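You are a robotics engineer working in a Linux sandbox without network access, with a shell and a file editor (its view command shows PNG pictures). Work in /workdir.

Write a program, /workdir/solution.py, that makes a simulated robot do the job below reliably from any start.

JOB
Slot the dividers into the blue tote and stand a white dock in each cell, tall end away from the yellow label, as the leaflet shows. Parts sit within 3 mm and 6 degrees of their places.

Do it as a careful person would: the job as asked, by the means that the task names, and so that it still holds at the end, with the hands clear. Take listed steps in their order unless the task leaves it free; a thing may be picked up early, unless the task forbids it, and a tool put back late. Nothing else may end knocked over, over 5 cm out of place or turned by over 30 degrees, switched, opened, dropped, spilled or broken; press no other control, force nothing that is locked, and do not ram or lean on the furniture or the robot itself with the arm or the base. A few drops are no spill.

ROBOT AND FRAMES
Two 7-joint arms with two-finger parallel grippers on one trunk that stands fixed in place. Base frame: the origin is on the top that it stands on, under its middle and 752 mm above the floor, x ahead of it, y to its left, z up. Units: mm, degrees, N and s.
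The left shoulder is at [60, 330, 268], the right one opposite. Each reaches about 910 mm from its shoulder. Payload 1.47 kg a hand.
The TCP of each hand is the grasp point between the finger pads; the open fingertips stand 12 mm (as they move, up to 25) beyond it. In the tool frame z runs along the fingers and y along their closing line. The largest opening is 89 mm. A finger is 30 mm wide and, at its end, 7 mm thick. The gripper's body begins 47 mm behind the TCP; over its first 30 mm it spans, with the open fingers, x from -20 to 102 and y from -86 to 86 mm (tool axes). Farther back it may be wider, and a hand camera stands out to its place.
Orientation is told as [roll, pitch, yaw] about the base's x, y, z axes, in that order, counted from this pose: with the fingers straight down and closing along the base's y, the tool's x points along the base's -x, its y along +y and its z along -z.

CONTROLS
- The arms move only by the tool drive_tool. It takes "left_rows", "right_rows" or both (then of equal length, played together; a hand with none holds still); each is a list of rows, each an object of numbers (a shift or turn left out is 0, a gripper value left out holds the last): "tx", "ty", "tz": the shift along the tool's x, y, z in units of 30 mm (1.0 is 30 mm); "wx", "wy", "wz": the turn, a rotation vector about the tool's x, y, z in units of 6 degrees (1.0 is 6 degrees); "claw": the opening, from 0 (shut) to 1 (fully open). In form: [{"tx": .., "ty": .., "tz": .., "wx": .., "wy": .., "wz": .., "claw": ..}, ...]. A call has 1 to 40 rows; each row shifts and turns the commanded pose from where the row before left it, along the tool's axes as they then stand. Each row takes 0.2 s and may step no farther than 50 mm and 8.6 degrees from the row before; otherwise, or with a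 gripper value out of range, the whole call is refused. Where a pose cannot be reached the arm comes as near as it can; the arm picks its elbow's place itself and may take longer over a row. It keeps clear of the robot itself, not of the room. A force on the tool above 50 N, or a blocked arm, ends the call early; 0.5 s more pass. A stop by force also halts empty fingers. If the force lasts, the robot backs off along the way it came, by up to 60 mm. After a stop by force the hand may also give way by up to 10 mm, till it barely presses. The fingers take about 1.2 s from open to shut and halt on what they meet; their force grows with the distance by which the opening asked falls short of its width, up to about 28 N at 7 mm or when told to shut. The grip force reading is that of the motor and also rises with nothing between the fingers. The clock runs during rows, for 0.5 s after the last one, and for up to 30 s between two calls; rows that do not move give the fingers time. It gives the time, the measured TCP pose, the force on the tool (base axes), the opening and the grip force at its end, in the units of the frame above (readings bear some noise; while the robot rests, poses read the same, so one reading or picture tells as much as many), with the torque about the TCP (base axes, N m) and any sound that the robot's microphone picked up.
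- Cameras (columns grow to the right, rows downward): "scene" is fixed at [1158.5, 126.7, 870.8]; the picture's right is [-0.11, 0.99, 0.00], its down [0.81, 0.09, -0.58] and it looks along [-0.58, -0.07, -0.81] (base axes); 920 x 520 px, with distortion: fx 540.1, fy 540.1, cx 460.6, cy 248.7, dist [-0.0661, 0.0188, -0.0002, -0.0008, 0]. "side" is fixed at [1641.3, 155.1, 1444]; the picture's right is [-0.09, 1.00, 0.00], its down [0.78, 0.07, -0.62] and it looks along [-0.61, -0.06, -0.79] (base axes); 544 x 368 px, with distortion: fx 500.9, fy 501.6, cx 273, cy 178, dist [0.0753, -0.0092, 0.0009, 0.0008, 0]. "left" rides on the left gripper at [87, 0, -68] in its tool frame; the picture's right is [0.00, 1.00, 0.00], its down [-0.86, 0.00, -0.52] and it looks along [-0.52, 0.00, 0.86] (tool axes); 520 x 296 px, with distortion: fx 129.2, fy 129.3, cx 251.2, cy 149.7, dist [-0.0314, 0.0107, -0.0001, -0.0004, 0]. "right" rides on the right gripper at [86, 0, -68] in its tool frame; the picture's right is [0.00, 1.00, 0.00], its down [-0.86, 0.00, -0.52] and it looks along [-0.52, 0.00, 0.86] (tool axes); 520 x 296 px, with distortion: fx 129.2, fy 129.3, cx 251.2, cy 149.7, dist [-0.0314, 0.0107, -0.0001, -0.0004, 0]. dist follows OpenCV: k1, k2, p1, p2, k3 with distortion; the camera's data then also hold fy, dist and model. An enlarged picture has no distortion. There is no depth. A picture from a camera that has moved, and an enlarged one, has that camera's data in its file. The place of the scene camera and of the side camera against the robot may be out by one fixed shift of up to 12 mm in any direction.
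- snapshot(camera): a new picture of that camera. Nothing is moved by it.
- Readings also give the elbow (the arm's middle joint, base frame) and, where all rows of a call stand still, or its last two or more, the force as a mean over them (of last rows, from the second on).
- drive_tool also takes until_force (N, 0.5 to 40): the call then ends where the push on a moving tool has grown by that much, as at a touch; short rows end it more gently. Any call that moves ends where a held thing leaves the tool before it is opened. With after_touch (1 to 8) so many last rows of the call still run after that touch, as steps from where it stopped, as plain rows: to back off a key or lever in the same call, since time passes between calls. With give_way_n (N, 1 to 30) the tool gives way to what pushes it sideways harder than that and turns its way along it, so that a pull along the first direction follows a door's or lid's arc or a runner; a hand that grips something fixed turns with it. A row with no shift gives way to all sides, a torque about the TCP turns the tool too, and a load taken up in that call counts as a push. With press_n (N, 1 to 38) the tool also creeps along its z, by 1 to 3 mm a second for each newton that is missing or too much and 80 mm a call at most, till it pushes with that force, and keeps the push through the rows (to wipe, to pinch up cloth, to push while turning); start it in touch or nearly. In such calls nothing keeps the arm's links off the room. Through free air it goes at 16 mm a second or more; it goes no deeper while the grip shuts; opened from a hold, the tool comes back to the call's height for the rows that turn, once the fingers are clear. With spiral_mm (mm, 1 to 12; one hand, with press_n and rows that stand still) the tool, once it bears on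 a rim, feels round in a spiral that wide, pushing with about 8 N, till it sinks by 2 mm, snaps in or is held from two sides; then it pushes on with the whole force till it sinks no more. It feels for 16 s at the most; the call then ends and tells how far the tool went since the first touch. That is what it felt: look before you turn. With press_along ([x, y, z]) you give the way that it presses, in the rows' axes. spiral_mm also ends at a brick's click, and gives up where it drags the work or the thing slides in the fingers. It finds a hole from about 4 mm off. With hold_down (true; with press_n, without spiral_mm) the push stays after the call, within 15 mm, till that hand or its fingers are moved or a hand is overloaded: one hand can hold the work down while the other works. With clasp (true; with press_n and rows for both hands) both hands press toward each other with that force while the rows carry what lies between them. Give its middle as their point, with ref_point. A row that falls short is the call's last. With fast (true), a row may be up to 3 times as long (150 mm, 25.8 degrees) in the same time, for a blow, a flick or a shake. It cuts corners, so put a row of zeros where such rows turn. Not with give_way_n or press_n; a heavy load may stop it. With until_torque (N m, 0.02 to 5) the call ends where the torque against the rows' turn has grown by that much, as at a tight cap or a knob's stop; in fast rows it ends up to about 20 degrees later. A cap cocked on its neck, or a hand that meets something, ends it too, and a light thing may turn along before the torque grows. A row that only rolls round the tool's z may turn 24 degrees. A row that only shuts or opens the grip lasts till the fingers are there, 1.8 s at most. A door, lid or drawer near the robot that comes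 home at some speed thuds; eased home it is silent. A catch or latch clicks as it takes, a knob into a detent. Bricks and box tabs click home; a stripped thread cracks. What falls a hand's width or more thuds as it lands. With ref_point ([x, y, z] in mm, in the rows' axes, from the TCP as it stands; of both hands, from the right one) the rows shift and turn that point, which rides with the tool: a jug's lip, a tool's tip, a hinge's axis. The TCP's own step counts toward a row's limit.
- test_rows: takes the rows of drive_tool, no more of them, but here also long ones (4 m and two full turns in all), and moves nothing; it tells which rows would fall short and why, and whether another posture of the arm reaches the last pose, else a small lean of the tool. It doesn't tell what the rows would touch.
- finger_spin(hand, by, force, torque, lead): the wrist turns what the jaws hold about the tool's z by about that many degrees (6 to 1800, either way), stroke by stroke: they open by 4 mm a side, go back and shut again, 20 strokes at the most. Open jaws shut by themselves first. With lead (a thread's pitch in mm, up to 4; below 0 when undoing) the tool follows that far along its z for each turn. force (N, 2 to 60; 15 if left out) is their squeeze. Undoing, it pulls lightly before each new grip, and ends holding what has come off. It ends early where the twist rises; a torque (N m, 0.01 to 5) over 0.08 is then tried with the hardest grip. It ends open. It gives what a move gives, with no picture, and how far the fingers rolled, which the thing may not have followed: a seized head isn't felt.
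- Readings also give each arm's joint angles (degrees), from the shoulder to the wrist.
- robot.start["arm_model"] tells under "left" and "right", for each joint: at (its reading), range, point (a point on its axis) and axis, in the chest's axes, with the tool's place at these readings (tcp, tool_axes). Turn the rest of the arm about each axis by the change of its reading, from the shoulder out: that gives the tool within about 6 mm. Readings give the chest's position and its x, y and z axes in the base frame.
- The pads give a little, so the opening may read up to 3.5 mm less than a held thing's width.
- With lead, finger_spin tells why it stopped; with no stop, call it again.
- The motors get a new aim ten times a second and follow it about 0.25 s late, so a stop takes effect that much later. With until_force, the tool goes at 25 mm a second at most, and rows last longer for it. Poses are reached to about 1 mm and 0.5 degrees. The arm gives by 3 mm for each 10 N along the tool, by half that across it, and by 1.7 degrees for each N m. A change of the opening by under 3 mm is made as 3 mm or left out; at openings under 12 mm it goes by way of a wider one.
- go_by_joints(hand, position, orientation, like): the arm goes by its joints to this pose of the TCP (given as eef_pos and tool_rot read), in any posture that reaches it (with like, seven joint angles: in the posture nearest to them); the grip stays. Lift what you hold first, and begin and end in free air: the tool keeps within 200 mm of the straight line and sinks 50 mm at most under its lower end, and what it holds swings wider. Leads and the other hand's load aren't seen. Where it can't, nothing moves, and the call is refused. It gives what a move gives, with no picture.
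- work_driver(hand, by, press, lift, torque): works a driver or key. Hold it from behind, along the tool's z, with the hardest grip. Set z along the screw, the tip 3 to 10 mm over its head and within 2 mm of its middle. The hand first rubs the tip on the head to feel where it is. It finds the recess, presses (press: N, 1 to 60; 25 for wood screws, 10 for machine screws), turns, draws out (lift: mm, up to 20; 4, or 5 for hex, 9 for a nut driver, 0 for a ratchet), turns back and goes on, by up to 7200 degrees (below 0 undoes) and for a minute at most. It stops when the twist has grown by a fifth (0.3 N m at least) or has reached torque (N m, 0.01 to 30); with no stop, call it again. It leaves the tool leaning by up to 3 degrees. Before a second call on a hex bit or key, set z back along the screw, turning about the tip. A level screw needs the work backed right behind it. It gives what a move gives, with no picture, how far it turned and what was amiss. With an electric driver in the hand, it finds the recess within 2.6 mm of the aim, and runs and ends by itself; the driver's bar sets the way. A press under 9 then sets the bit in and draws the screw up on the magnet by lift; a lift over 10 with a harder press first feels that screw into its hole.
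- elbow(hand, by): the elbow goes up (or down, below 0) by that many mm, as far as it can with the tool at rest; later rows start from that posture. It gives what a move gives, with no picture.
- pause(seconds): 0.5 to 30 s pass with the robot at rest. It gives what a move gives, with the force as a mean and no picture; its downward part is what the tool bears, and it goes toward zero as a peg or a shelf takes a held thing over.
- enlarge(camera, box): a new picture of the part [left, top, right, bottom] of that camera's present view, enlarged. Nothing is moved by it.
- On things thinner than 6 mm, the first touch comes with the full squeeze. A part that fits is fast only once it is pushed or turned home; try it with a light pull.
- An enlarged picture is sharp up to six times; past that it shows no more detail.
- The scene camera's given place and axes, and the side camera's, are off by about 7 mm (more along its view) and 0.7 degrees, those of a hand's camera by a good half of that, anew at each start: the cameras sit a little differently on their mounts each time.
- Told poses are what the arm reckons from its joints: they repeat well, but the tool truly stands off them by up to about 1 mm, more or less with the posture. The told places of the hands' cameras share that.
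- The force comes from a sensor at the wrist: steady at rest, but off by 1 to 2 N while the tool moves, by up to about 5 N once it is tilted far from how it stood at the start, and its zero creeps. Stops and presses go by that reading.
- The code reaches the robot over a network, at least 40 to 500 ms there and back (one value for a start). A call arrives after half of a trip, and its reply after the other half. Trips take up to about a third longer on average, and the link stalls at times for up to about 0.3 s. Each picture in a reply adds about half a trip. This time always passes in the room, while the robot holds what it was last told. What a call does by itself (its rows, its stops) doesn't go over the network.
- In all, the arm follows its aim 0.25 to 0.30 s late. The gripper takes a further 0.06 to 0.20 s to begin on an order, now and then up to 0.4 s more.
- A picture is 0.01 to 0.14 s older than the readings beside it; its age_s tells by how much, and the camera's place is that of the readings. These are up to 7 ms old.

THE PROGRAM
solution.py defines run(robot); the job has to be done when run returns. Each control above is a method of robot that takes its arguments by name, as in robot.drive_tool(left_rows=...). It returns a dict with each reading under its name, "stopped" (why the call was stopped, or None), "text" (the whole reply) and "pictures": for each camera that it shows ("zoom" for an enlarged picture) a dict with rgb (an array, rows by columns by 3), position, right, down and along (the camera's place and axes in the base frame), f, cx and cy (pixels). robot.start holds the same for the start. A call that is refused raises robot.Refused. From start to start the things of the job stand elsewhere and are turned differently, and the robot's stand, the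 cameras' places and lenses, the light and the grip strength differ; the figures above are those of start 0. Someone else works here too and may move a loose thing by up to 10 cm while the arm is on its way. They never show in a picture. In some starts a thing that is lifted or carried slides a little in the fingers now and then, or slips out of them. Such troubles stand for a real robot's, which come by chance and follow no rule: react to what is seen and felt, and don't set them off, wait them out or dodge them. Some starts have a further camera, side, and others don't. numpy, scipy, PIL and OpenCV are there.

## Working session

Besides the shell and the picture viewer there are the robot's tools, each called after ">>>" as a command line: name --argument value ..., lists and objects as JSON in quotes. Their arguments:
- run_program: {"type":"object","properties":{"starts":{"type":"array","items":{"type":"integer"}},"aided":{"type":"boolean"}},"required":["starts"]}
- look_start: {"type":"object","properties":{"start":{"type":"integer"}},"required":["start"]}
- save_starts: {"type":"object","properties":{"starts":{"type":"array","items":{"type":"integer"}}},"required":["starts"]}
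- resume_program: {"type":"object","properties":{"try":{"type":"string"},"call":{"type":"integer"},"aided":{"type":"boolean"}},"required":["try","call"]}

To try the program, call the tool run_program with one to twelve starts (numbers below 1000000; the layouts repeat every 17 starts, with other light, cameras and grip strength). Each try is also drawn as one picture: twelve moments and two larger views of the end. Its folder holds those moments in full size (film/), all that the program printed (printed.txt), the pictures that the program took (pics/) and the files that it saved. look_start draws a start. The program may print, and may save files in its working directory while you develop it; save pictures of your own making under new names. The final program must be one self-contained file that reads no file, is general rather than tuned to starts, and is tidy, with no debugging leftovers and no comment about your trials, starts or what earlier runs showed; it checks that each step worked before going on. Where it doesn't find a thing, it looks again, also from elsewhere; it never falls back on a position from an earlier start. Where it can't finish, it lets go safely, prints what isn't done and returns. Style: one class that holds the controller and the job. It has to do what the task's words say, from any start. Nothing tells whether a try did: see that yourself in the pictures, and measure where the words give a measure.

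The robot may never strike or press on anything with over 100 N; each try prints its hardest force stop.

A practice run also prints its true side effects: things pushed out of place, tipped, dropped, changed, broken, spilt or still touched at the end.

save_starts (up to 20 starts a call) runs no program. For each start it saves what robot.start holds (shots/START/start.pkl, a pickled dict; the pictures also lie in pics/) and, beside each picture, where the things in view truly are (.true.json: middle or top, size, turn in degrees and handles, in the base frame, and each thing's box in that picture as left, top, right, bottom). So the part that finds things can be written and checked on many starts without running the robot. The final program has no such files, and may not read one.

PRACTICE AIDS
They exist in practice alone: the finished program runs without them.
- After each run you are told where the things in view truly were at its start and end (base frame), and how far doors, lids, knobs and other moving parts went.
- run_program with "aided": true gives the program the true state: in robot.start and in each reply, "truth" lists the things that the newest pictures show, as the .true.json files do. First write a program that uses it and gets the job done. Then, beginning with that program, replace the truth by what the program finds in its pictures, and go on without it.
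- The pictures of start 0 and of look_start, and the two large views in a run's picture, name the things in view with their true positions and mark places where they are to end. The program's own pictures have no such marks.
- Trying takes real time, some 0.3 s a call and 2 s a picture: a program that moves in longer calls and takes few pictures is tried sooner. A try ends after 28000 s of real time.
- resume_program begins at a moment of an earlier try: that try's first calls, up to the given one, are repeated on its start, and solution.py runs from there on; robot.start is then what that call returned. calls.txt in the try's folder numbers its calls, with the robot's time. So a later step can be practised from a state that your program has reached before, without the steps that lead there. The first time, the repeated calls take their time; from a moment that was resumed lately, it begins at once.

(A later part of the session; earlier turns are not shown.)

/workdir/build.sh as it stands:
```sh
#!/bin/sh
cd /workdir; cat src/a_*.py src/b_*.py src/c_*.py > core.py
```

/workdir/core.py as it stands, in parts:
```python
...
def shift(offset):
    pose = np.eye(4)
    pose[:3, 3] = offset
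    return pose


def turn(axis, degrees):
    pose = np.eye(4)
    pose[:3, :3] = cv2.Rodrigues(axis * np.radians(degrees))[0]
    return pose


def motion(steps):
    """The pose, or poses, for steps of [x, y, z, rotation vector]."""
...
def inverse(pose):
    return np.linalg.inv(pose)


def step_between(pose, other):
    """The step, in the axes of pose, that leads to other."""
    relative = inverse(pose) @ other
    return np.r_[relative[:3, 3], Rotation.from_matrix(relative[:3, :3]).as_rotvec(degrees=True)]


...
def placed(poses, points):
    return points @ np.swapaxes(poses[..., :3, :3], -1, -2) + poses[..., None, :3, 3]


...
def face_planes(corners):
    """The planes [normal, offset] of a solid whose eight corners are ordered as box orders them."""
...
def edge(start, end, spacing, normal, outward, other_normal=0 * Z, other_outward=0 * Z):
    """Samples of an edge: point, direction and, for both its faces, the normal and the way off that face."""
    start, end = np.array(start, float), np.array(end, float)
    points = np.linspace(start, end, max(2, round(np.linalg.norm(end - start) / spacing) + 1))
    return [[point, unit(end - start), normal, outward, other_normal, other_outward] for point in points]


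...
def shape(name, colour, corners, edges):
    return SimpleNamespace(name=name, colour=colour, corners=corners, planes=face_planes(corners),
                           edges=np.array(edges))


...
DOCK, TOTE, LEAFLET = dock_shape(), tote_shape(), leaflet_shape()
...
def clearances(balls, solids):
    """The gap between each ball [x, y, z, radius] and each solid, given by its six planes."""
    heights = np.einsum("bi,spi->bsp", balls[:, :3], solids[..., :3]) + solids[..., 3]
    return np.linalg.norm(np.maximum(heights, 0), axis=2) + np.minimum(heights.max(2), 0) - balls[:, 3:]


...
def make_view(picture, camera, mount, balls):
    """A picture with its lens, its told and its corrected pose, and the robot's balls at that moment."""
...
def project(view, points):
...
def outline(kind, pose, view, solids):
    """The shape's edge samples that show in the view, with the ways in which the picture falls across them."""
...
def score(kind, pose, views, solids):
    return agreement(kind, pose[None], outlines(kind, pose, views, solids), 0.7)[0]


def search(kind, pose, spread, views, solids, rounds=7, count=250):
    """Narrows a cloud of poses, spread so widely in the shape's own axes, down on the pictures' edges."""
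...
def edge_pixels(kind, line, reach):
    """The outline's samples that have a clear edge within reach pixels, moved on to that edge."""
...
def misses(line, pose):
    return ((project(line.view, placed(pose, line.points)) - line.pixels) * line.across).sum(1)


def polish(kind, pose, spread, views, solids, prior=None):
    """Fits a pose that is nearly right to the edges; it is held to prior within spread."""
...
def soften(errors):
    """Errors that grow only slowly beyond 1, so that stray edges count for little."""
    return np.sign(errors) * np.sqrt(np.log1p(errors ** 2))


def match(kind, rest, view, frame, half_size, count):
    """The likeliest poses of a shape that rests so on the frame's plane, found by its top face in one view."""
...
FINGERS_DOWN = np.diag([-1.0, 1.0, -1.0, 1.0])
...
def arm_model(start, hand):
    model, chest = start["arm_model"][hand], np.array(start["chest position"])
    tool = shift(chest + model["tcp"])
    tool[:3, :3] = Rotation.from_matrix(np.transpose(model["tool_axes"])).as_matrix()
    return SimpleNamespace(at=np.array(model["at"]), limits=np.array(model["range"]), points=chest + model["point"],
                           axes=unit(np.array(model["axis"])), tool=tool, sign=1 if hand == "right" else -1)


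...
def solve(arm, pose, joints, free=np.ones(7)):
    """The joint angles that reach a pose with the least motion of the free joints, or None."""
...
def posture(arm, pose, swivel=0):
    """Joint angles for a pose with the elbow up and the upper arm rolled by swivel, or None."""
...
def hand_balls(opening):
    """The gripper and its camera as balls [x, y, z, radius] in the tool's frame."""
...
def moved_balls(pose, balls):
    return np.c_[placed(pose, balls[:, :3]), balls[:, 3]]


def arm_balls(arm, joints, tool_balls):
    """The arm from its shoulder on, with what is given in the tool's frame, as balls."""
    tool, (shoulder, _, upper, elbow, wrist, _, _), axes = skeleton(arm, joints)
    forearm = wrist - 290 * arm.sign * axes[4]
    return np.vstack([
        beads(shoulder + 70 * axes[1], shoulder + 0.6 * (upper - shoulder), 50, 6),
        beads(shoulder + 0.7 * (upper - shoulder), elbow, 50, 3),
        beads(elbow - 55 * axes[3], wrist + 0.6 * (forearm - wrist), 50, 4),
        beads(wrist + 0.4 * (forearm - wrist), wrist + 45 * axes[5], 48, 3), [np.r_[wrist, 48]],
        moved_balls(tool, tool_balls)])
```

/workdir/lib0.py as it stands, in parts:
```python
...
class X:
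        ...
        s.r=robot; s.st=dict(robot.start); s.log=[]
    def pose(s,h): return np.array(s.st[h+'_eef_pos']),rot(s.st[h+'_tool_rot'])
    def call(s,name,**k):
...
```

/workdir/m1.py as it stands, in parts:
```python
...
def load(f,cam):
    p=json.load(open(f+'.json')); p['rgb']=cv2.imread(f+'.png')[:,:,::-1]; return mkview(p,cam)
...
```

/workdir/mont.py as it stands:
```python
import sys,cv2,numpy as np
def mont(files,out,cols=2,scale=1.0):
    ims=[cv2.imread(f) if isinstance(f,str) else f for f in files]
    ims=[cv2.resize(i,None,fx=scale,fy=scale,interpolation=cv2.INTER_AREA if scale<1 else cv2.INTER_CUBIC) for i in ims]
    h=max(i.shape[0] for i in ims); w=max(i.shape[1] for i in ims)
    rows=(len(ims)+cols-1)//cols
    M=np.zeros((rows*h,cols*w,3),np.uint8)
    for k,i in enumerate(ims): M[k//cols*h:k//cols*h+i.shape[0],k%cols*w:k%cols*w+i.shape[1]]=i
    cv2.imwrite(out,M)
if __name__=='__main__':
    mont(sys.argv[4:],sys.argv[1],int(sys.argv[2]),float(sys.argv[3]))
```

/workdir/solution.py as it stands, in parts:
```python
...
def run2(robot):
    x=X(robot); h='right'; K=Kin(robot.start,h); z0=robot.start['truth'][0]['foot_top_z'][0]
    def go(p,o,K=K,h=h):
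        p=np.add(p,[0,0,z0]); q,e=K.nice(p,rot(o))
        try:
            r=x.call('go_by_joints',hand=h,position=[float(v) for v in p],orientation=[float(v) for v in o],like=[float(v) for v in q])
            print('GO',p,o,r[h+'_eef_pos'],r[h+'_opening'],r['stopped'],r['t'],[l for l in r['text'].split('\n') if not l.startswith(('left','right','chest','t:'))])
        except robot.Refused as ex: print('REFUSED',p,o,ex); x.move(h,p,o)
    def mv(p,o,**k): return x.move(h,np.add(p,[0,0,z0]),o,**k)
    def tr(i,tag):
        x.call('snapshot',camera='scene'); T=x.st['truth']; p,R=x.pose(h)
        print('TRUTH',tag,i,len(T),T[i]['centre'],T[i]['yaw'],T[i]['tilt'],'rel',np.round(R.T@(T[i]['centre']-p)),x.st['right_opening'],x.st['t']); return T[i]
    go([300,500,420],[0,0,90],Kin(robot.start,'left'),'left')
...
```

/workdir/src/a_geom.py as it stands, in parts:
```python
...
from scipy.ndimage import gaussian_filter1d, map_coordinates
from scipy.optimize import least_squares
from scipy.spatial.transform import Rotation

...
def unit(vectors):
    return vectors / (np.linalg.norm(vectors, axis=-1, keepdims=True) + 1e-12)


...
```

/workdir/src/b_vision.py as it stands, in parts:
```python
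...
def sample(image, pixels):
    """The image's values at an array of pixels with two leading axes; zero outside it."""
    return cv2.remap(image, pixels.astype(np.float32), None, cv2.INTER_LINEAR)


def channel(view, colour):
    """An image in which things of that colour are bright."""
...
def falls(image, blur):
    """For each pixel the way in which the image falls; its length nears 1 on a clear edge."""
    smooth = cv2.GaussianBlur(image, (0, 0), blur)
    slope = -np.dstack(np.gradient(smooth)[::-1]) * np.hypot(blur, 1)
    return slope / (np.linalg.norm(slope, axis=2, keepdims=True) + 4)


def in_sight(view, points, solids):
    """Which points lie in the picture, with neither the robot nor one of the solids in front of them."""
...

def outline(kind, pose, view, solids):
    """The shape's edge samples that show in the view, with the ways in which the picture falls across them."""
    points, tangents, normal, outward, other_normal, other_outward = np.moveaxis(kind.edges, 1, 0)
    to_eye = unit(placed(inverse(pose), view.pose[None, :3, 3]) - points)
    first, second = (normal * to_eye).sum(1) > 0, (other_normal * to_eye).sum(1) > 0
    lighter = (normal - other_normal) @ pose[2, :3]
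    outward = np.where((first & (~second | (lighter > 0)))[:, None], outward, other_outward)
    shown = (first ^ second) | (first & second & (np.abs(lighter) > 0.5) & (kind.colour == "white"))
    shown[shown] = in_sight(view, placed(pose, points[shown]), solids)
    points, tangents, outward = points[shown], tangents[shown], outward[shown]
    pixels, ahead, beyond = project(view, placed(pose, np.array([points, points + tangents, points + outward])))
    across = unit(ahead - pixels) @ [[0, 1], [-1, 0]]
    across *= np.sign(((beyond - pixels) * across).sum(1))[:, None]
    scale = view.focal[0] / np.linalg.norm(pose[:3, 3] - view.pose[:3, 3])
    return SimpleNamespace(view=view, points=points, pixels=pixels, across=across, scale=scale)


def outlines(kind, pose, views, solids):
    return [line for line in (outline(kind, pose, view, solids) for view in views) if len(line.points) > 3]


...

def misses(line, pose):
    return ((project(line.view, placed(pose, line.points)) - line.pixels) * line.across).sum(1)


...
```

View /workdir/v/a.png

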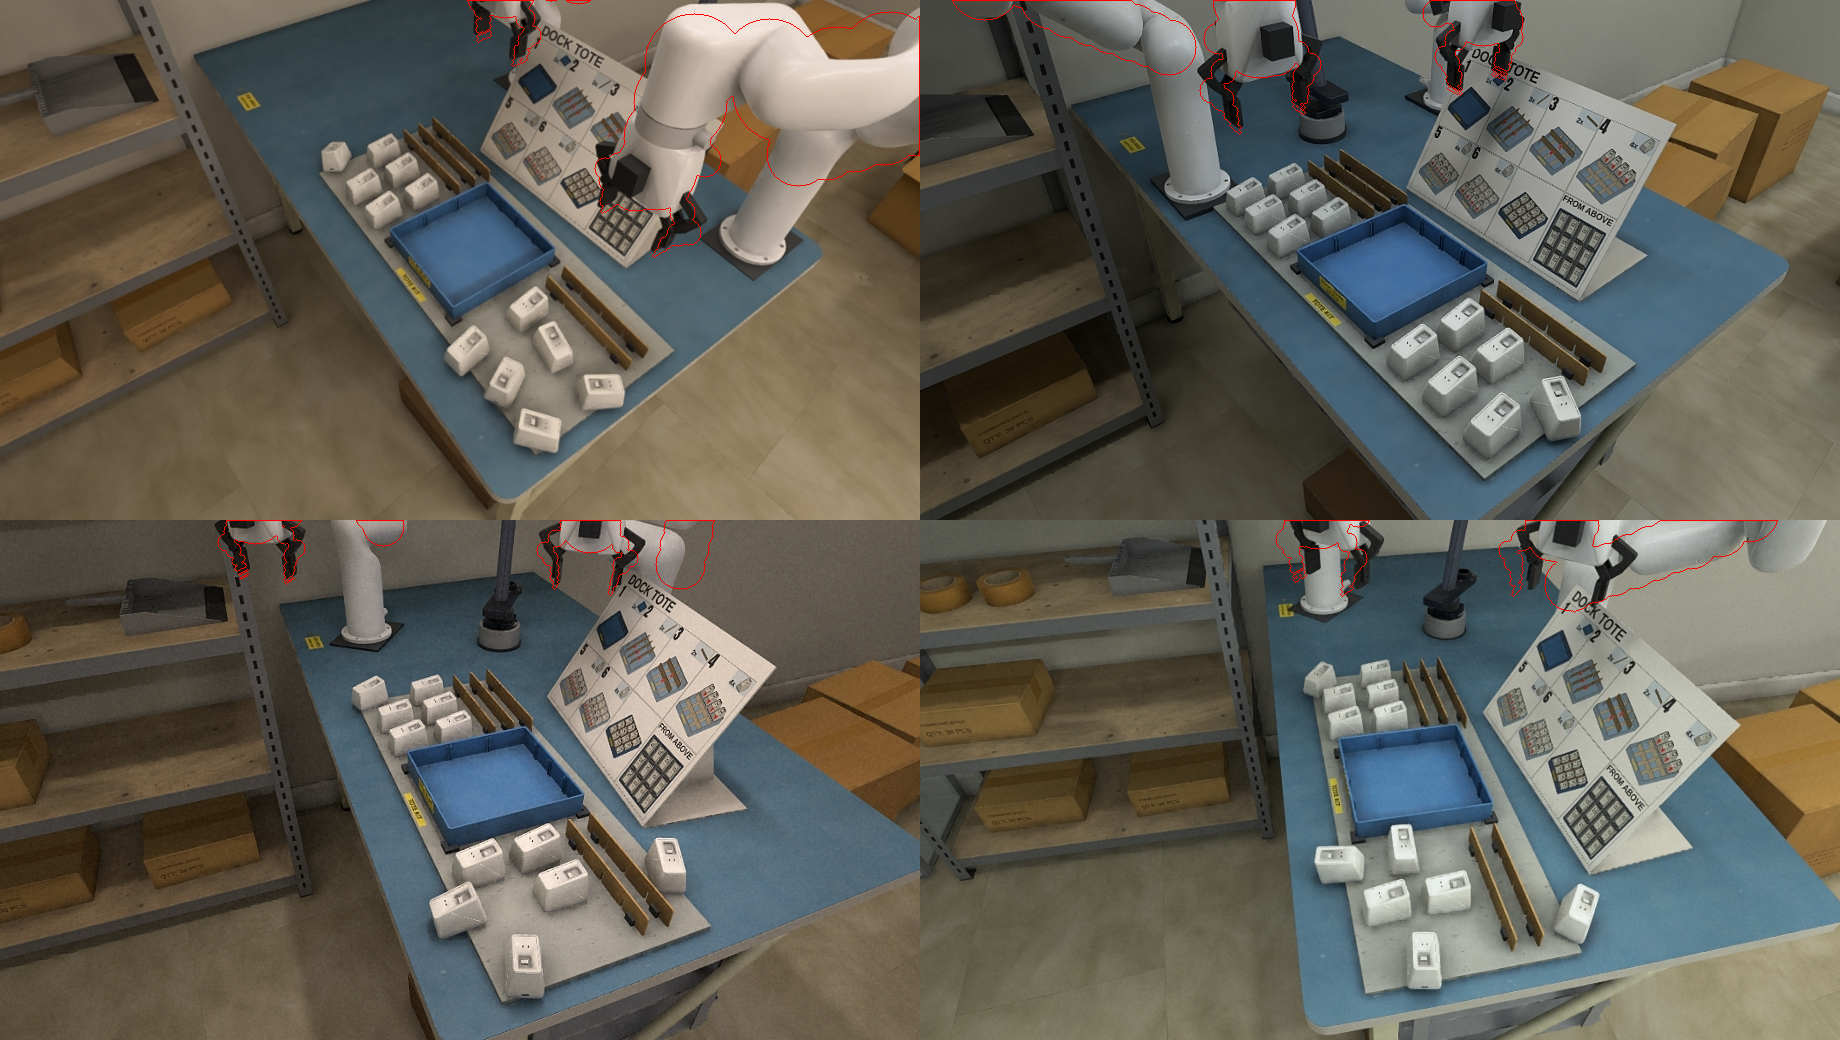

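```bash
cd /workdir && sed -i 's/shoulder + 70 \* axes\[1\]/shoulder + 52 * axes[1]/' src/c_arm.py && ./build.sh && cat > t3.py <<'EOF'
from core import *
import pickle,sys,time
np.set_printoptions(precision=0,suppress=True,linewidth=200)
L=pickle.load(open('layouts.pkl','rb'))
for i in range(17):
    st=pickle.load(open(f'shots/{i}/start.pkl','rb')); F=L[i]['F']; Lf=L[i]['leaf']
    S=face_planes(placed(Lf,LEAFLET.corners))[None]
    A={h:arm_model(st,h) for h in ('left','right')}
    print('LAYOUT',i,'leaf',step_between(F,Lf)[[0,1,5]],'shoulders',[placed(inverse(F),a.points[:1])[0] for a in A.values()])
    for D in L[i]['docks']:
        d={h:np.linalg.norm(D[:2,3]-A[h].points[0][:2]) for h in A}; h=min(d,key=d.get)
        if d[h]<660: continue
        res=[]
        for yaw,pitch,sw in product((0,90,180,270),(0,15,-15,30,-30,45,-45,60,-60),(0,-30,30)):
            G=D@shift([0,0,0])@turn(Z,yaw)@turn(Y,pitch)@FINGERS_DOWN@shift([0,0,-15])
            if G[:2,2]@(D[:2,3]-A[h].points[0][:2])<-1: continue
            q=posture(A[h],G,sw)
            if q is None: continue
            res.append((round(clearances(arm_balls(A[h],q,hand_balls(60)),S).min()),yaw,pitch,sw))
        res.sort(reverse=True)
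        print('   ',h,round(d[h]),step_between(F,D)[[0,1,5]],len(res),res[:2],[r for r in res if r[1]%180==90][:1])
EOF
time python3 t3.py
```

```text
LAYOUT 0 leaf [ 10. 206.   6.] shoulders [array([-262.,  453.,  261.]), array([-671.,  -65.,  261.])]
    left 759 [ 177. -166. -160.] 20 [(42, 270, 45, -30), (42, 270, 30, -30)] [(42, 270, 45, -30)]
    left 781 [ 259. -128.  142.] 21 [(45, 180, -60, -30), (45, 0, 60, -30)] []
    left 836 [ 353. -113.  -26.] 16 [(11, 180, 60, -30), (11, 0, -60, -30)] []
    left 681 [243.  -4.  -2.] 60 [(85, 270, -30, -30), (85, 90, 30, -30)] [(85, 270, -30, -30)]
    left 739 [320.  -2.   0.] 48 [(59, 0, -45, -30), (58, 180, 45, -30)] [(57, 270, -45, -30)]
LAYOUT 1 leaf [ 21. 219.   6.] shoulders [array([-262.,  404.,  260.]), array([-723.,  -69.,  260.])]
    left 695 [ 161. -147.  167.] 60 [(37, 270, 60, -30), (37, 270, 45, -30)] [(37, 270, 60, -30)]
    left 708 [243. -92.   3.] 60 [(44, 270, -60, -30), (44, 90, 60, -30)] [(44, 270, -60, -30)]
    left 759 [ 338.  -60. -102.] 42 [(32, 270, 45, -30), (32, 90, -45, -30)] [(32, 270, 45, -30)]
LAYOUT 2 leaf [-19. 214.   1.] shoulders [array([-302.,  421.,  267.]), array([-783.,  -31.,  267.])]
    left 695 [167. -92.   1.] 60 [(43, 270, -60, -30), (43, 90, 60, -30)] [(43, 270, -60, -30)]
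    left 749 [243. -93.   3.] 48 [(33, 270, -45, -30), (33, 270, -60, -30)] [(33, 270, -45, -30)]
    left 807 [321. -92.   4.] 30 [(8, 270, -60, -30), (8, 90, 60, -30)] [(8, 270, -60, -30)]
    left 691 [242.  -4.  -2.] 60 [(50, 270, -45, -30), (50, 90, 45, -30)] [(50, 270, -45, -30)]
    left 755 [328.   6.  26.] 48 [(43, 270, -60, -30), (43, 90, 60, -30)] [(43, 270, -60, -30)]
LAYOUT 3 leaf [  7. 203.   2.] shoulders [array([-440.,  525.,  268.]), array([-440., -135.,  268.])]
    right 684 [243. -92.   3.] 44 [(292, 270, 45, 30), (292, 270, 45, 0)] [(292, 270, 45, 30)]
    right 762 [321. -92.   4.] 16 [(260, 180, 15, 30), (260, 180, 15, 0)] []
    right 695 [243.  -4.  -2.] 56 [(205, 270, 60, 30), (205, 270, 60, 0)] [(205, 270, 60, 30)]
    right 802 [352.  -8.  60.] 30 [(224, 180, 60, 30), (224, 180, 60, 0)] [(185, 90, 30, 30)]
LAYOUT 4 leaf [ 59. 208.  -5.] shoulders [array([-236.,  459.,  262.]), array([-740.,   32.,  262.])]
    left 683 [167. -92.   1.] 60 [(54, 270, -30, -30), (54, 270, -45, -30)] [(54, 270, -30, -30)]
    left 728 [ 230. -101.  -11.] 48 [(42, 270, -45, -30), (42, 90, 45, -30)] [(42, 270, -45, -30)]
    left 825 [ 344. -129. -139.] 14 [(8, 270, 45, -30), (7, 270, 45, 0)] [(8, 270, 45, -30)]
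    left 666 [243.  -4.  -2.] 60 [(65, 270, -30, -30), (65, 90, 30, -30)] [(65, 270, -30, -30)]
    left 722 [320.  -2.   0.] 60 [(52, 270, -30, -30), (52, 90, 30, -30)] [(52, 270, -30, -30)]
LAYOUT 5 leaf [ 27. 208.  -8.] shoulders [array([-292.,  480.,  264.]), array([-700.,  -39.,  264.])]
    left 734 [167. -92.   1.] 48 [(60, 270, -45, 0), (60, 180, 60, 30)] [(60, 270, -45, 0)]
    left 817 [ 229. -149.   -5.] 24 [(43, 180, 60, 30), (43, 0, -60, 30)] [(18, 270, -60, 30)]
    left 668 [168.  -4.   4.] 60 [(78, 90, 30, 0), (76, 270, -15, -30)] [(78, 90, 30, 0)]
    left 722 [243.  -4.  -2.] 60 [(63, 180, 45, 0), (63, 0, -45, 0)] [(61, 270, -30, -30)]
    left 858 [ 338. -102. -111.] 12 [(18, 270, 60, 30), (18, 270, 45, 30)] [(18, 270, 60, 30)]
LAYOUT 6 leaf [ 36. 197.  -1.] shoulders [array([-259.,  465.,  268.]), array([-697.,  -29.,  268.])]
    left 751 [ 156. -161.  -32.] 42 [(49, 180, 45, -30), (49, 0, -45, -30)] [(19, 270, -45, -30)]
    left 750 [243. -92.   3.] 48 [(66, 270, -60, -30), (66, 90, 60, -30)] [(66, 270, -60, -30)]
    left 805 [322. -92.   4.] 30 [(28, 270, -60, 0), (28, 90, 60, 0)] [(28, 270, -60, 0)]
    left 687 [243.  -4.  -3.] 60 [(78, 270, -15, -30), (78, 90, 15, -30)] [(78, 270, -15, -30)]
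    left 750 [336.   8. 111.] 48 [(60, 180, -45, 0), (60, 0, 45, 0)] [(33, 270, -30, -30)]
LAYOUT 7 leaf [ 38. 199.   4.] shoulders [array([-275.,  438.,  268.]), array([-779.,   12.,  268.])]
    left 690 [167. -92.   1.] 60 [(75, 270, -60, -30), (75, 90, 60, -30)] [(75, 270, -60, -30)]
    left 741 [243. -92.   3.] 48 [(63, 270, -60, -30), (63, 90, 60, -30)] [(63, 270, -60, -30)]
    left 797 [321. -91.   4.] 36 [(25, 270, -60, 0), (25, 90, 60, 0)] [(25, 270, -60, 0)]
    left 681 [243.  -4.  -2.] 60 [(81, 270, -30, -30), (81, 90, 30, -30)] [(81, 270, -30, -30)]
    left 740 [320.  -2.   0.] 48 [(60, 180, 45, -30), (60, 0, -45, -30)] [(56, 270, -30, -30)]
LAYOUT 8 leaf [ 49. 211. -10.] shoulders [array([-249.,  515.,  265.]), array([-740.,   74.,  265.])]
    left 736 [167. -92.   1.] 48 [(63, 270, -45, -30), (63, 90, 45, -30)] [(63, 270, -45, -30)]
    left 797 [ 234. -118. -170.] 18 [(40, 270, 45, -30), (40, 90, -45, -30)] [(40, 270, 45, -30)]
    left 856 [ 324. -121.  -50.] 9 [(3, 180, 45, 30), (3, 180, 45, 0)] []
    left 666 [168.  -4.   3.] 60 [(82, 270, -15, -30), (82, 90, 15, -30)] [(82, 270, -15, -30)]
    left 715 [243.  -4.  -2.] 60 [(64, 90, 30, 0), (62, 180, 45, 0)] [(64, 90, 30, 0)]
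LAYOUT 9 leaf [-17. 202.   5.] shoulders [array([282., 478., 261.]), array([-378.,  465.,  261.])]
LAYOUT 10 leaf [ 67. 205.   7.] shoulders [array([-247.,  377.,  260.]), array([-679., -122.,  260.])]
    left 678 [243. -91.   3.] 60 [(36, 270, -60, -30), (36, 90, 60, -30)] [(36, 270, -60, -30)]
    left 743 [ 318. -106. -165.] 48 [(22, 270, 60, -30), (22, 270, 45, -30)] [(22, 270, 60, -30)]
    left 682 [320.  -2.  -0.] 60 [(41, 270, -45, -30), (41, 270, -60, -30)] [(41, 270, -45, -30)]
LAYOUT 11 leaf [ 66. 213.  -3.] shoulders [array([-262.,  483.,  264.]), array([-744.,   33.,  264.])]
    left 756 [ 179. -132.   12.] 42 [(61, 270, -45, 30), (61, 270, -60, 30)] [(61, 270, -45, 30)]
    left 766 [244. -92.   3.] 42 [(54, 270, -45, -30), (54, 90, 45, -30)] [(54, 270, -45, -30)]
    left 819 [321. -92.   4.] 24 [(26, 180, 60, 30), (26, 0, -60, 30)] [(18, 270, -60, 0)]
    left 701 [243.  -4.  -2.] 60 [(77, 270, -30, -30), (77, 90, 30, -30)] [(77, 270, -30, -30)]
    left 771 [350.  14.   9.] 40 [(47, 270, -45, 0), (47, 90, 45, 0)] [(47, 270, -45, 0)]
LAYOUT 12 leaf [ 69. 192.   2.] shoulders [array([-277.,  428.,  261.]), array([-739.,  -42.,  261.])]
    left 689 [ 147. -115.   -1.] 60 [(71, 270, -45, -30), (71, 90, 45, -30)] [(71, 270, -45, -30)]
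    left 735 [243. -92.   3.] 48 [(59, 270, -45, -30), (59, 270, -60, -30)] [(59, 270, -45, -30)]
    left 793 [321. -92.   4.] 36 [(35, 0, -60, 30), (34, 180, 60, 30)] [(24, 270, -45, -30)]
    left 676 [243.  -5.  -3.] 60 [(76, 180, 45, -30), (76, 180, 30, -30)] [(72, 270, -30, -30)]
    left 736 [320.  -2.   0.] 48 [(58, 270, -30, -30), (58, 180, 45, -30)] [(58, 270, -30, -30)]
LAYOUT 13 leaf [  7. 209.   1.] shoulders [array([-286.,  397.,  260.]), array([-732.,  -90.,  260.])]
    left 666 [167. -92.   1.] 60 [(33, 270, -45, -30), (33, 270, -60, -30)] [(33, 270, -45, -30)]
    left 721 [244. -92.   4.] 60 [(25, 270, -45, -30), (25, 270, -60, -30)] [(25, 270, -45, -30)]
    left 754 [342. -20.  57.] 16 [(26, 270, -45, -30), (26, 90, 45, -30)] [(26, 270, -45, -30)]
    left 664 [243.  -4.  -2.] 60 [(40, 270, -45, -30), (40, 90, 45, -30)] [(40, 270, -45, -30)]
LAYOUT 14 leaf [ 17. 212.   6.] shoulders [array([-279.,  403.,  262.]), array([-782.,  -25.,  262.])]
    left 725 [ 172. -166.  -26.] 48 [(25, 180, 45, -30), (25, 0, -45, -30)] [(17, 270, -45, -30)]
    left 719 [244. -92.   3.] 60 [(39, 270, -45, -30), (39, 270, -60, -30)] [(39, 270, -45, -30)]
    left 778 [322. -92.   4.] 36 [(22, 270, -45, -30), (22, 270, -60, -30)] [(22, 270, -45, -30)]
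    left 662 [243.  -4.  -2.] 60 [(53, 270, -45, -30), (53, 90, 45, -30)] [(53, 270, -45, -30)]
    left 723 [320.  -2.  -0.] 60 [(44, 270, -45, -30), (44, 90, 45, -30)] [(44, 270, -45, -30)]
LAYOUT 15 leaf [ -5. 199.  -1.] shoulders [array([-293.,  430.,  265.]), array([-739.,  -56.,  265.])]
    left 696 [167. -92.   0.] 60 [(53, 270, -45, -30), (53, 270, -60, -30)] [(53, 270, -45, -30)]
    left 748 [243. -91.   3.] 48 [(43, 270, -60, -30), (43, 90, 60, -30)] [(43, 270, -60, -30)]
    left 769 [337. -12.   8.] 42 [(45, 270, -45, -30), (45, 90, 45, -30)] [(45, 270, -45, -30)]
    left 690 [243.  -4.  -3.] 60 [(59, 270, -30, -30), (59, 90, 30, -30)] [(59, 270, -30, -30)]
    left 662 [310. 158.  26.] 60 [(62, 180, 15, -30), (62, 0, -15, -30)] [(61, 90, 0, -30)]
LAYOUT 16 leaf [  7. 209.   4.] shoulders [array([249., 448., 259.]), array([-409.,  494.,  259.])]
real	0m9.045s
user	0m9.171s
sys	0m0.072s
```

```bash
cd /workdir
cat > t4.py <<'EOF'
from core import *
import pickle,sys,time
from mont import mont
np.set_printoptions(precision=2,suppress=True,linewidth=200)
NOB=np.zeros((0,4)); NOS=np.zeros((0,6,4))
def toolpose(st,h):
    T=shift(st[h+'_eef_pos']); T[:3,:3]=Rotation.from_euler('xyz',st[h+'_tool_rot'],degrees=True).as_matrix(); return T@FINGERS_DOWN
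if __name__=='__main__':
  out={};ims=[]
  for s in (20,37,54,71,88,105,122,139):
    L=pickle.load(open(f'runs/008_start{s}/log.pkl','rb'))
    z0=L[0]['st']['truth'][0]['foot_top_z'][0]
    F=shift([500,-195,z0]); lines=[]
    for e in L[:13]:
        v=make_view(e['pic'],'right',np.zeros(6),moved_balls(toolpose(e['st'],'right'),hand_balls(88.9)))
        P=search(TOTE,F,[4,4,4,.5,.5,.5],[v],NOS); P=polish(TOTE,P,[5,5,5,1,1,1],[v],NOS)
        l=outline(TOTE,P,v,NOS); lines.append(edge_pixels(TOTE,l,1.5))
    def res(x):
        r=[x[:6]/[5,5,5,.5,.5,.5]]
        for k,l in enumerate(lines):
            d=x[10+6*k:16+6*k]; l.view.pose=l.view.told@motion(x[:6])@motion(d)
            r+= [soften(misses(l,F@motion([*x[6:9],0,0,x[9]]))),d/[.4,.4,.4,.1,.1,.1]]
        return np.concatenate(r)
    r=least_squares(res,np.zeros(10+6*13),max_nfev=15); x=r.x
    print(s,x[:6],x[6:10],'pv',x[10:].reshape(-1,6).std(0),'rms %.2f'%np.std(r.fun),L[13]['st']['right_opening'])
    out[s]=dict(mount=x[:6],F=F@motion([*x[6:9],0,0,x[9]]))
    e=L[13]; v=make_view(e['pic'],'right',x[:6],NOB); T=toolpose(e['st'],'right')
    im=cv2.resize(np.clip(255*(e['pic']['rgb'][:,:,::-1]/255.)**0.55,0,255).astype(np.uint8),None,fx=3,fy=3,interpolation=cv2.INTER_CUBIC)
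    for sg in (-1,1):
        for p in project(v,placed(T,np.array([[a,sg*44.45,b] for a in (-15,-7.5,0,7.5,15) for b in (12,2,-8,-18,-28)]))):
            cv2.circle(im,tuple(((p+.5)*3-.5).round().astype(int).tolist()),2,(0,0,255),-1)
    ims.append(im[:700])
  pickle.dump(out,open('cal8.pkl','wb')); mont(ims[:2],'v/a.png',1,1)
EOF
rm -f v/a.png; time python3 t4.py
```

```text
20 [ 1.46 -0.57  3.51  0.04  0.22 -0.13] [-0.97  0.19  0.29  0.08] pv [0.13 0.12 0.13 0.02 0.02 0.03] rms 0.24 88.8
37 [ 1.74 -2.34  5.49 -0.17  0.36 -0.11] [-0.41 -0.24  0.61  0.02] pv [0.13 0.11 0.22 0.02 0.03 0.02] rms 0.24 88.8
54 [ 2.16  0.13  4.61 -0.09 -0.13  0.29] [-0.78  0.21  1.39  0.09] pv [0.16 0.12 0.15 0.02 0.02 0.02] rms 0.29 88.9
71 [ 0.43 -1.88  2.11 -0.49  0.19 -0.09] [-0.72 -0.9   0.52 -0.13] pv [0.18 0.16 0.2  0.04 0.04 0.03] rms 0.25 88.9
88 [-0.46 -0.06 -1.8  -0.32 -0.43 -0.19] [-0.62 -0.03 -0.37  0.05] pv [0.12 0.07 0.17 0.01 0.02 0.02] rms 0.22 88.8
105 [ 5.29 -4.68 -0.94  0.04  0.17  0.15] [-0.18  0.97  0.78  0.25] pv [0.21 0.21 0.31 0.05 0.04 0.03] rms 0.30 88.8
122 [ 0.42  0.68 -0.46 -0.07  0.16  0.05] [-0.99 -0.16 -1.02  0.07] pv [0.16 0.12 0.17 0.02 0.02 0.03] rms 0.29 88.8
139 [ 1.96  3.82 -1.76  0.15  0.29 -0.09] [-0.2  -0.04  0.88 -0.06] pv [0.15 0.14 0.21 0.02 0.02 0.03] rms 0.24 88.8
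real	0m9.841s
user	0m15.539s
sys	0m0.307s
```

View /workdir/v/a.png

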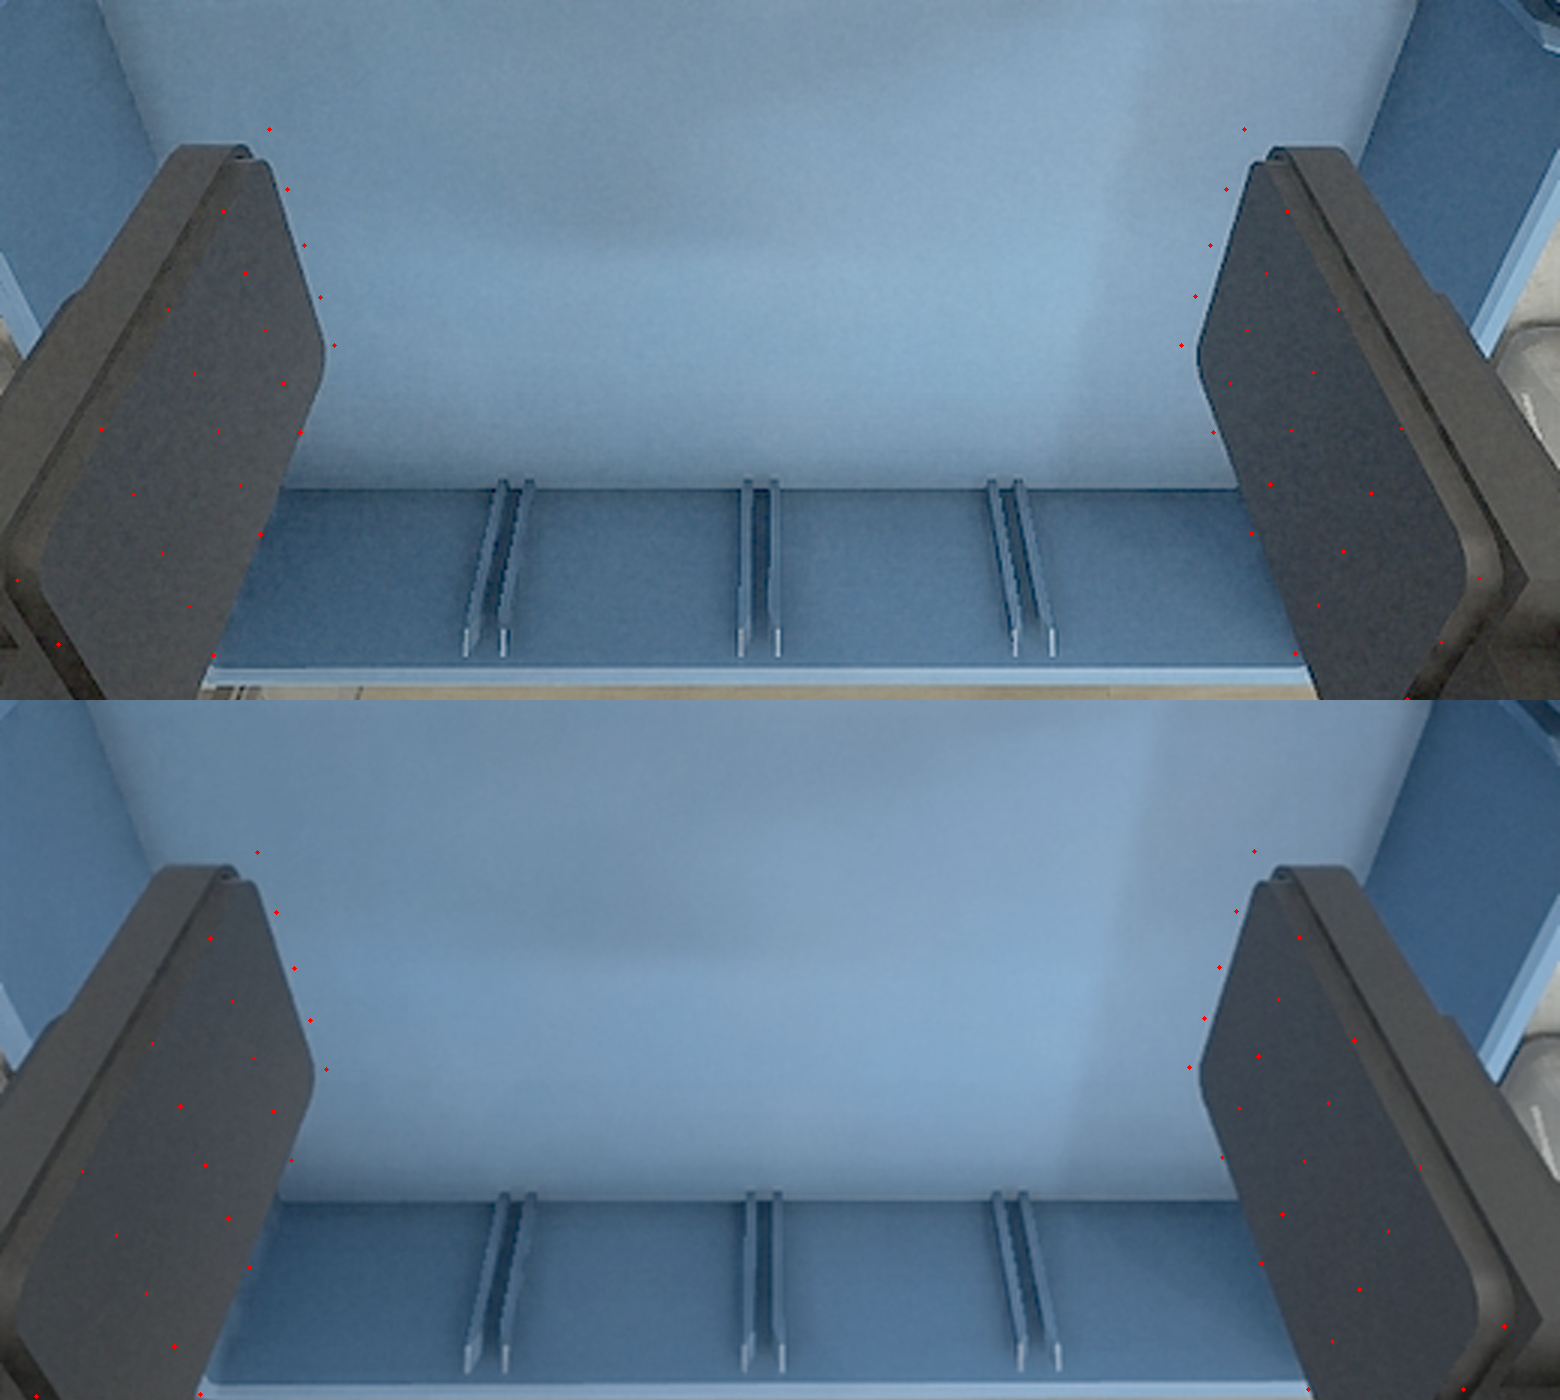

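```bash
cd /workdir && cat > t5.py <<'EOF'
from t4 import *
C=pickle.load(open('cal8.pkl','rb'))
def fingers(p):
    E=[]
    for s in (-1,1):
        E+=edge((-10,44.45*s,p[0]),(10,44.45*s,p[0]),2,-s*Y,Z)+edge((p[1],44.45*s,5),(p[1],44.45*s,-24),2,-s*Y,-X)
        E+=edge((14,47.5*s,p[2]),(14,50*s,p[2]),0.5,X,Z)+edge((15,p[3]*s,7),(15,p[3]*s,-1),1,X,s*Y)
    return shape('fingers','black',box((-15,15),(-52,52),(-30,12)),E)
D={s:pickle.load(open(f'runs/008_start{s}/log.pkl','rb'))[13] for s in C}
p=np.array([10.3,-14,11,51.3])
for it in range(3):
    K=fingers(p); offs=[]
    for s,e in D.items():
        v=make_view(e['pic'],'right',C[s]['mount'],NOB); T=toolpose(e['st'],'right')
        l=edge_pixels(K,outline(K,T,v,NOS),6); m=misses(l,T)
        row=[]
        for sg in (-1,1):
          for k,(ax,val) in enumerate(((2,p[0]),(0,p[1]),(2,p[2]),(1,p[3]*sg))):
            sel=(np.abs(l.points[:,ax]-val)<1e-6)&(l.points[:,1]*sg>0)
            g=(misses(l,T@shift(np.eye(3)[ax]*(sg if ax==1 else 1)))-m)[sel]
            row.append(np.median(-m[sel]/g))
        offs.append(row)
    offs=np.array(offs); p+=offs.reshape(-1,4).mean(0); print(p)
print(offs)
K=fingers(p); W=np.array([[0,0,24],[110,0,25],[0,0,110],[100,100,110],[-100,-100,110.]])
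for s,e in D.items():
    v=make_view(e['pic'],'right',np.zeros(6),NOB); T=toolpose(e['st'],'right')
    P=search(K,T,[3,3,3,.2,.2,.2],[v],NOS); P[:3,:3]=T[:3,:3]; P=polish(K,P,[3,3,3,.25,.25,.25],[v],NOS)
    m=step_between(v.told,T@inverse(P)@v.told)
    E=v.told@motion(m)@inverse(v.told@motion(C[s]['mount']))
    print(s,m-C[s]['mount'],'%.2f'%score(K,P,[v],NOS),(placed(inverse(T)@E@T,W)-W).round(1).tolist())
EOF
python3 t5.py
```

```text
[ 11.07 -14.41  12.2   52.19]
[ 11.07 -14.42  12.2   52.2 ]
[ 11.07 -14.42  12.2   52.2 ]
[[-0.61 -0.63 -1.14 -0.18 -1.85  0.56 -1.34  0.29]
 [-0.74  0.26 -0.73  0.13 -0.62 -0.4  -0.96 -0.21]
 [-0.28  0.8   0.24  0.44  0.31 -0.66 -0.05 -0.21]
 [-0.39  0.32 -0.31  0.06  0.07 -0.83 -0.64 -0.47]
 [ 0.18  0.21  0.32  0.08  0.68 -0.76  0.15 -0.35]
 [ 1.29  0.03  1.06 -0.01 -0.02  0.79  0.63  0.2 ]
 [ 0.12  0.35  0.3   0.07  0.8  -0.65  0.3  -0.49]
 [ 0.1   0.93  1.11  0.66  0.96 -0.32  1.05 -0.01]]
20 [ 0.26 -0.78  1.35 -0.04 -0.22  0.13] 0.72 [[-0.1, -0.3, 1.5], [-0.1, 0.2, 1.6], [-0.1, -0.5, 1.5], [-0.5, -0.1, 1.8], [0.3, -0.8, 1.2]]
37 [ 0.89 -0.04  0.36  0.17 -0.36  0.11] 0.73 [[0.1, 0.1, 0.6], [0.1, 0.6, 0.2], [0.4, -0.3, 0.6], [-0.1, 0.2, 0.7], [0.8, -0.8, 0.4]]
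54 [-0.18  0.21  0.09  0.09  0.13 -0.29] 0.72 [[-0.1, 0.2, 0.1], [-0.1, -0.4, -0.1], [0.0, 0.2, 0.1], [0.6, -0.4, 0.0], [-0.5, 0.7, 0.2]]
71 [ 0.93  0.62 -0.25  0.49 -0.19  0.09] 0.68 [[0.4, 0.5, 0.2], [0.4, 0.8, -0.7], [1.1, 0.3, 0.2], [0.8, 0.6, -0.5], [1.4, -0.0, 0.9]]
88 [-0.5   0.72 -0.8   0.32  0.43  0.19] 0.70 [[0.3, 0.4, -0.6], [0.3, 0.2, -1.2], [0.8, 1.1, -0.6], [0.9, 0.9, -2.0], [0.7, 1.2, 0.8]]
105 [ 0.08  0.43 -0.34 -0.04 -0.17 -0.15] 0.74 [[-0.2, -0.2, -0.6], [-0.2, -0.3, -0.5], [-0.3, -0.6, -0.6], [-0.2, -0.6, -0.1], [-0.4, -0.5, -1.1]]
122 [ 0.65  0.29 -0.41  0.07 -0.16 -0.05] 0.68 [[0.1, 0.3, -0.4], [0.1, 0.4, -0.5], [0.2, 0.1, -0.4], [0.1, 0.1, -0.2], [0.2, 0.0, -0.6]]
139 [ 0.94  0.37 -0.17 -0.15 -0.29  0.09] 0.74 [[-0.5, 0.3, -0.6], [-0.5, 0.7, -0.3], [-0.7, -0.0, -0.6], [-1.1, 0.4, 0.1], [-0.3, -0.4, -1.2]]
```

```bash
cd /workdir && python3 - <<'EOF'
s=open('src/b_vision.py').read()
a=s.index('def outline(kind'); b=s.index('def outlines(')
s=s[:a]+'''def facing(kind, pose, eye):
    """The edge samples that show from the eye: points, directions and the ways toward their darker side."""
    points, tangents, normal, outward, other_normal, other_outward = np.moveaxis(kind.edges, 1, 0)
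    to_eye = (eye - pose[:3, 3]) @ pose[:3, :3] - points
    first, second = (normal * to_eye).sum(1) > 0, (other_normal * to_eye).sum(1) > 0
    lighter = (normal - other_normal) @ pose[2, :3]
    outward = np.where((first & (~second | (lighter > 0)))[:, None], outward, other_outward)
    shown = (first ^ second) | (first & second & (np.abs(lighter) > 0.5) & (kind.colour == "white"))
    return np.array([points, points + tangents, points + outward])[:, shown]


def crossing(pixels, ahead, beyond):
    """Unit steps across the edges that run from pixels to ahead, toward beyond."""
    across = unit(ahead - pixels) @ [[0, 1], [-1, 0]]
    return across * np.sign(((beyond - pixels) * across).sum(1))[:, None]


def outline(kind, pose, view, solids):
    """The shape's edge samples that are in sight, with the ways in which the picture falls across them."""
    samples = facing(kind, pose, view.pose[:3, 3])
    samples = samples[:, in_sight(view, placed(pose, samples[0]), solids)]
    pixels = project(view, placed(pose, samples))
    scale = view.focal[0] / np.linalg.norm(pose[:3, 3] - view.pose[:3, 3])
    return SimpleNamespace(view=view, points=samples[0], pixels=pixels[0], across=crossing(*pixels), scale=scale)


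'''+s[b:]
a=s.index('def misses(')
s=s[:a]+'''def misses(line, poses):
    """How far each sample is off its edge for each pose, in units of the edge's uncertainty."""
    gaps = project(line.view, placed(poses, line.points)) - line.pixels
    return (gaps * line.across).sum(-1) / max(1.0, 0.6 * line.scale)


def polish(kind, pose, spread, views, solids, prior=None):
    """Fits a pose that is nearly right to the edges; it is held to prior within spread."""
    prior = pose if prior is None else prior
    step, stiffness = step_between(prior, pose), np.maximum(spread, 0.01) ** -2.0
    for reach in (2.0, 1.0):
        lines = [edge_pixels(kind, line, max(1.5, reach * line.scale))
                 for line in outlines(kind, prior @ motion(step), views, solids)]
        for _ in range(4 if lines else 0):
            poses = prior @ motion(step + 0.01 * np.eye(7, 6, -1))
            errors = np.hstack([misses(line, poses) for line in lines])
            rates = (errors[1:] - errors[0]) / 0.01
            weighted = rates / (1 + errors[0] ** 2)
            step -= np.linalg.solve(weighted @ rates.T + np.diag(stiffness), weighted @ errors[0] + stiffness * step)
    return prior @ motion(step)


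def match(kind, poses, view, half_size, count):
    """Slides poses that share one place over the table in one view, and gives those that fit best."""
    pitch, eye, middle = 2.0, view.pose[:3, 3], poses[0][:2, 3]
    band = 8 * eye[2] / half_size
    heights = placed(poses, kind.corners)[..., 2]
    level = max(heights.max() - band / 2, heights.mean())
    xs, ys = (np.arange(-half_size, half_size, pitch) + centre for centre in middle)
    grid = np.dstack([*np.meshgrid(xs, ys), np.full((len(ys), len(xs)), level)])
    blur = max(0.3, 0.7 * view.focal[0] / np.linalg.norm(poses[0][:3, 3] - eye))
    flat = sample(cv2.GaussianBlur(channel(view, kind.colour), (0, 0), blur), project(view, grid))
    slopes = cv2.split(falls(flat, 1.0).astype(np.float32))
    best, best_index = np.zeros(flat.shape, np.float32), np.zeros(flat.shape, int)
    for index, pose in enumerate(poses):
        samples = placed(pose, facing(kind, pose, eye))
        rays = samples[:, np.abs(samples[0, :, 2] - level) < band] - eye
        cells = (eye[:2] + rays[..., :2] * (level - eye[2]) / rays[..., 2:] - middle) / pitch
        radius = int(np.abs(cells).max()) + 1
        kernel = np.zeros((2 * radius + 1, 2 * radius + 1, 2), np.float32)
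        columns, rows = np.round(cells[0].T).astype(int) + radius
        np.add.at(kernel, (rows, columns), crossing(*cells) / (len(rows) + 10))
        fit = sum(cv2.filter2D(slope, -1, part) for slope, part in zip(slopes, cv2.split(kernel)))
        best_index[fit > best] = index
        best = np.maximum(best, fit)
    peaks = np.argwhere((best == cv2.dilate(best, np.ones((11, 11)))) & (best > 0.2))
    peaks = sorted(map(tuple, peaks), key=lambda peak: -best[peak])[:count]
    return [shift([xs[j] - middle[0], ys[i] - middle[1], 0]) @ poses[best_index[i, j]] for i, j in peaks]


'''
open('src/b_vision.py','w').write(s)
s=open('src/a_geom.py').read().replace('from scipy.optimize import least_squares\n','')
open('src/a_geom.py','w').write(s)
s=open('t4.py').read().replace('from core import *','from core import *\nfrom scipy.optimize import least_squares\nsoften=lambda e:np.sign(e)*np.sqrt(np.log1p(e**2))')
open('t4.py','w').write(s)
EOF
./build.sh; python3 t4.py | cut -c1-80; python3 t5.py | sed -n '3p;12,$p'
```

```text
20 [ 1.45 -0.54  3.46  0.04  0.22 -0.12] [-0.98  0.19  0.34  0.08] pv [0.13 0.12
37 [ 1.74 -2.33  5.47 -0.17  0.36 -0.11] [-0.41 -0.24  0.64  0.02] pv [0.13 0.11
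54 [ 2.13  0.2   4.51 -0.08 -0.12  0.3 ] [-0.79  0.21  1.5   0.08] pv [0.15 0.12
71 [ 0.43 -1.8   1.95 -0.49  0.19 -0.09] [-0.74 -0.89  0.69 -0.13] pv [0.18 0.16
88 [-0.46 -0.01 -1.88 -0.31 -0.43 -0.19] [-0.63 -0.02 -0.28  0.05] pv [0.12 0.06
105 [ 5.26 -4.48 -1.24  0.06  0.18  0.16] [-0.21  0.97  1.11  0.25] pv [0.2  0.2
122 [ 0.39  0.75 -0.55 -0.06  0.17  0.07] [-1.   -0.17 -0.92  0.06] pv [0.16 0.1
139 [ 1.95  3.9  -1.91  0.16  0.29 -0.08] [-0.21 -0.04  1.05 -0.07] pv [0.15 0.1
[ 10.94 -14.42  12.08  52.21]
20 [ 0.24 -0.64  1.03 -0.04 -0.24  0.  ] 0.72 [[-0.0, -0.3, 1.1], [-0.0, -0.0, 1.2], [-0.1, -0.6, 1.1], [-0.3, -0.4, 1.6], [0.1, -0.8, 0.7]]
37 [ 0.84 -0.1   0.37  0.16 -0.35  0.04] 0.73 [[0.2, 0.1, 0.6], [0.2, 0.5, 0.3], [0.4, -0.3, 0.6], [0.0, 0.1, 0.8], [0.8, -0.7, 0.4]]
54 [-0.12  0.18 -0.02  0.06  0.12 -0.24] 0.72 [[-0.1, 0.2, -0.0], [-0.1, -0.3, -0.1], [0.0, 0.2, -0.0], [0.5, -0.3, -0.1], [-0.4, 0.7, 0.0]]
71 [ 0.64  0.5  -0.29  0.48 -0.21 -0.04] 0.69 [[0.5, 0.2, 0.2], [0.5, 0.3, -0.7], [1.2, -0.1, 0.2], [1.0, 0.0, -0.3], [1.3, -0.2, 0.7]]
88 [-0.53  0.59 -0.72  0.28  0.3  -0.09] 0.71 [[0.3, 0.2, -0.5], [0.3, -0.3, -1.0], [0.8, 0.5, -0.5], [1.2, 0.1, -1.4], [0.4, 0.9, 0.4]]
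105 [ 0.03  0.37 -0.26 -0.02 -0.18 -0.16] 0.74 [[-0.2, -0.3, -0.5], [-0.2, -0.4, -0.4], [-0.3, -0.6, -0.5], [-0.2, -0.7, -0.0], [-0.3, -0.6, -0.9]]
122 [ 0.61  0.25 -0.62  0.09 -0.17 -0.02] 0.68 [[0.3, 0.3, -0.5], [0.3, 0.4, -0.7], [0.4, 0.0, -0.5], [0.3, 0.1, -0.4], [0.5, -0.1, -0.6]]
139 [ 0.91  0.35 -0.11 -0.15 -0.27  0.04] 0.74 [[-0.5, 0.3, -0.5], [-0.5, 0.6, -0.2], [-0.7, -0.0, -0.5], [-1.0, 0.3, 0.1], [-0.4, -0.3, -1.1]]
```

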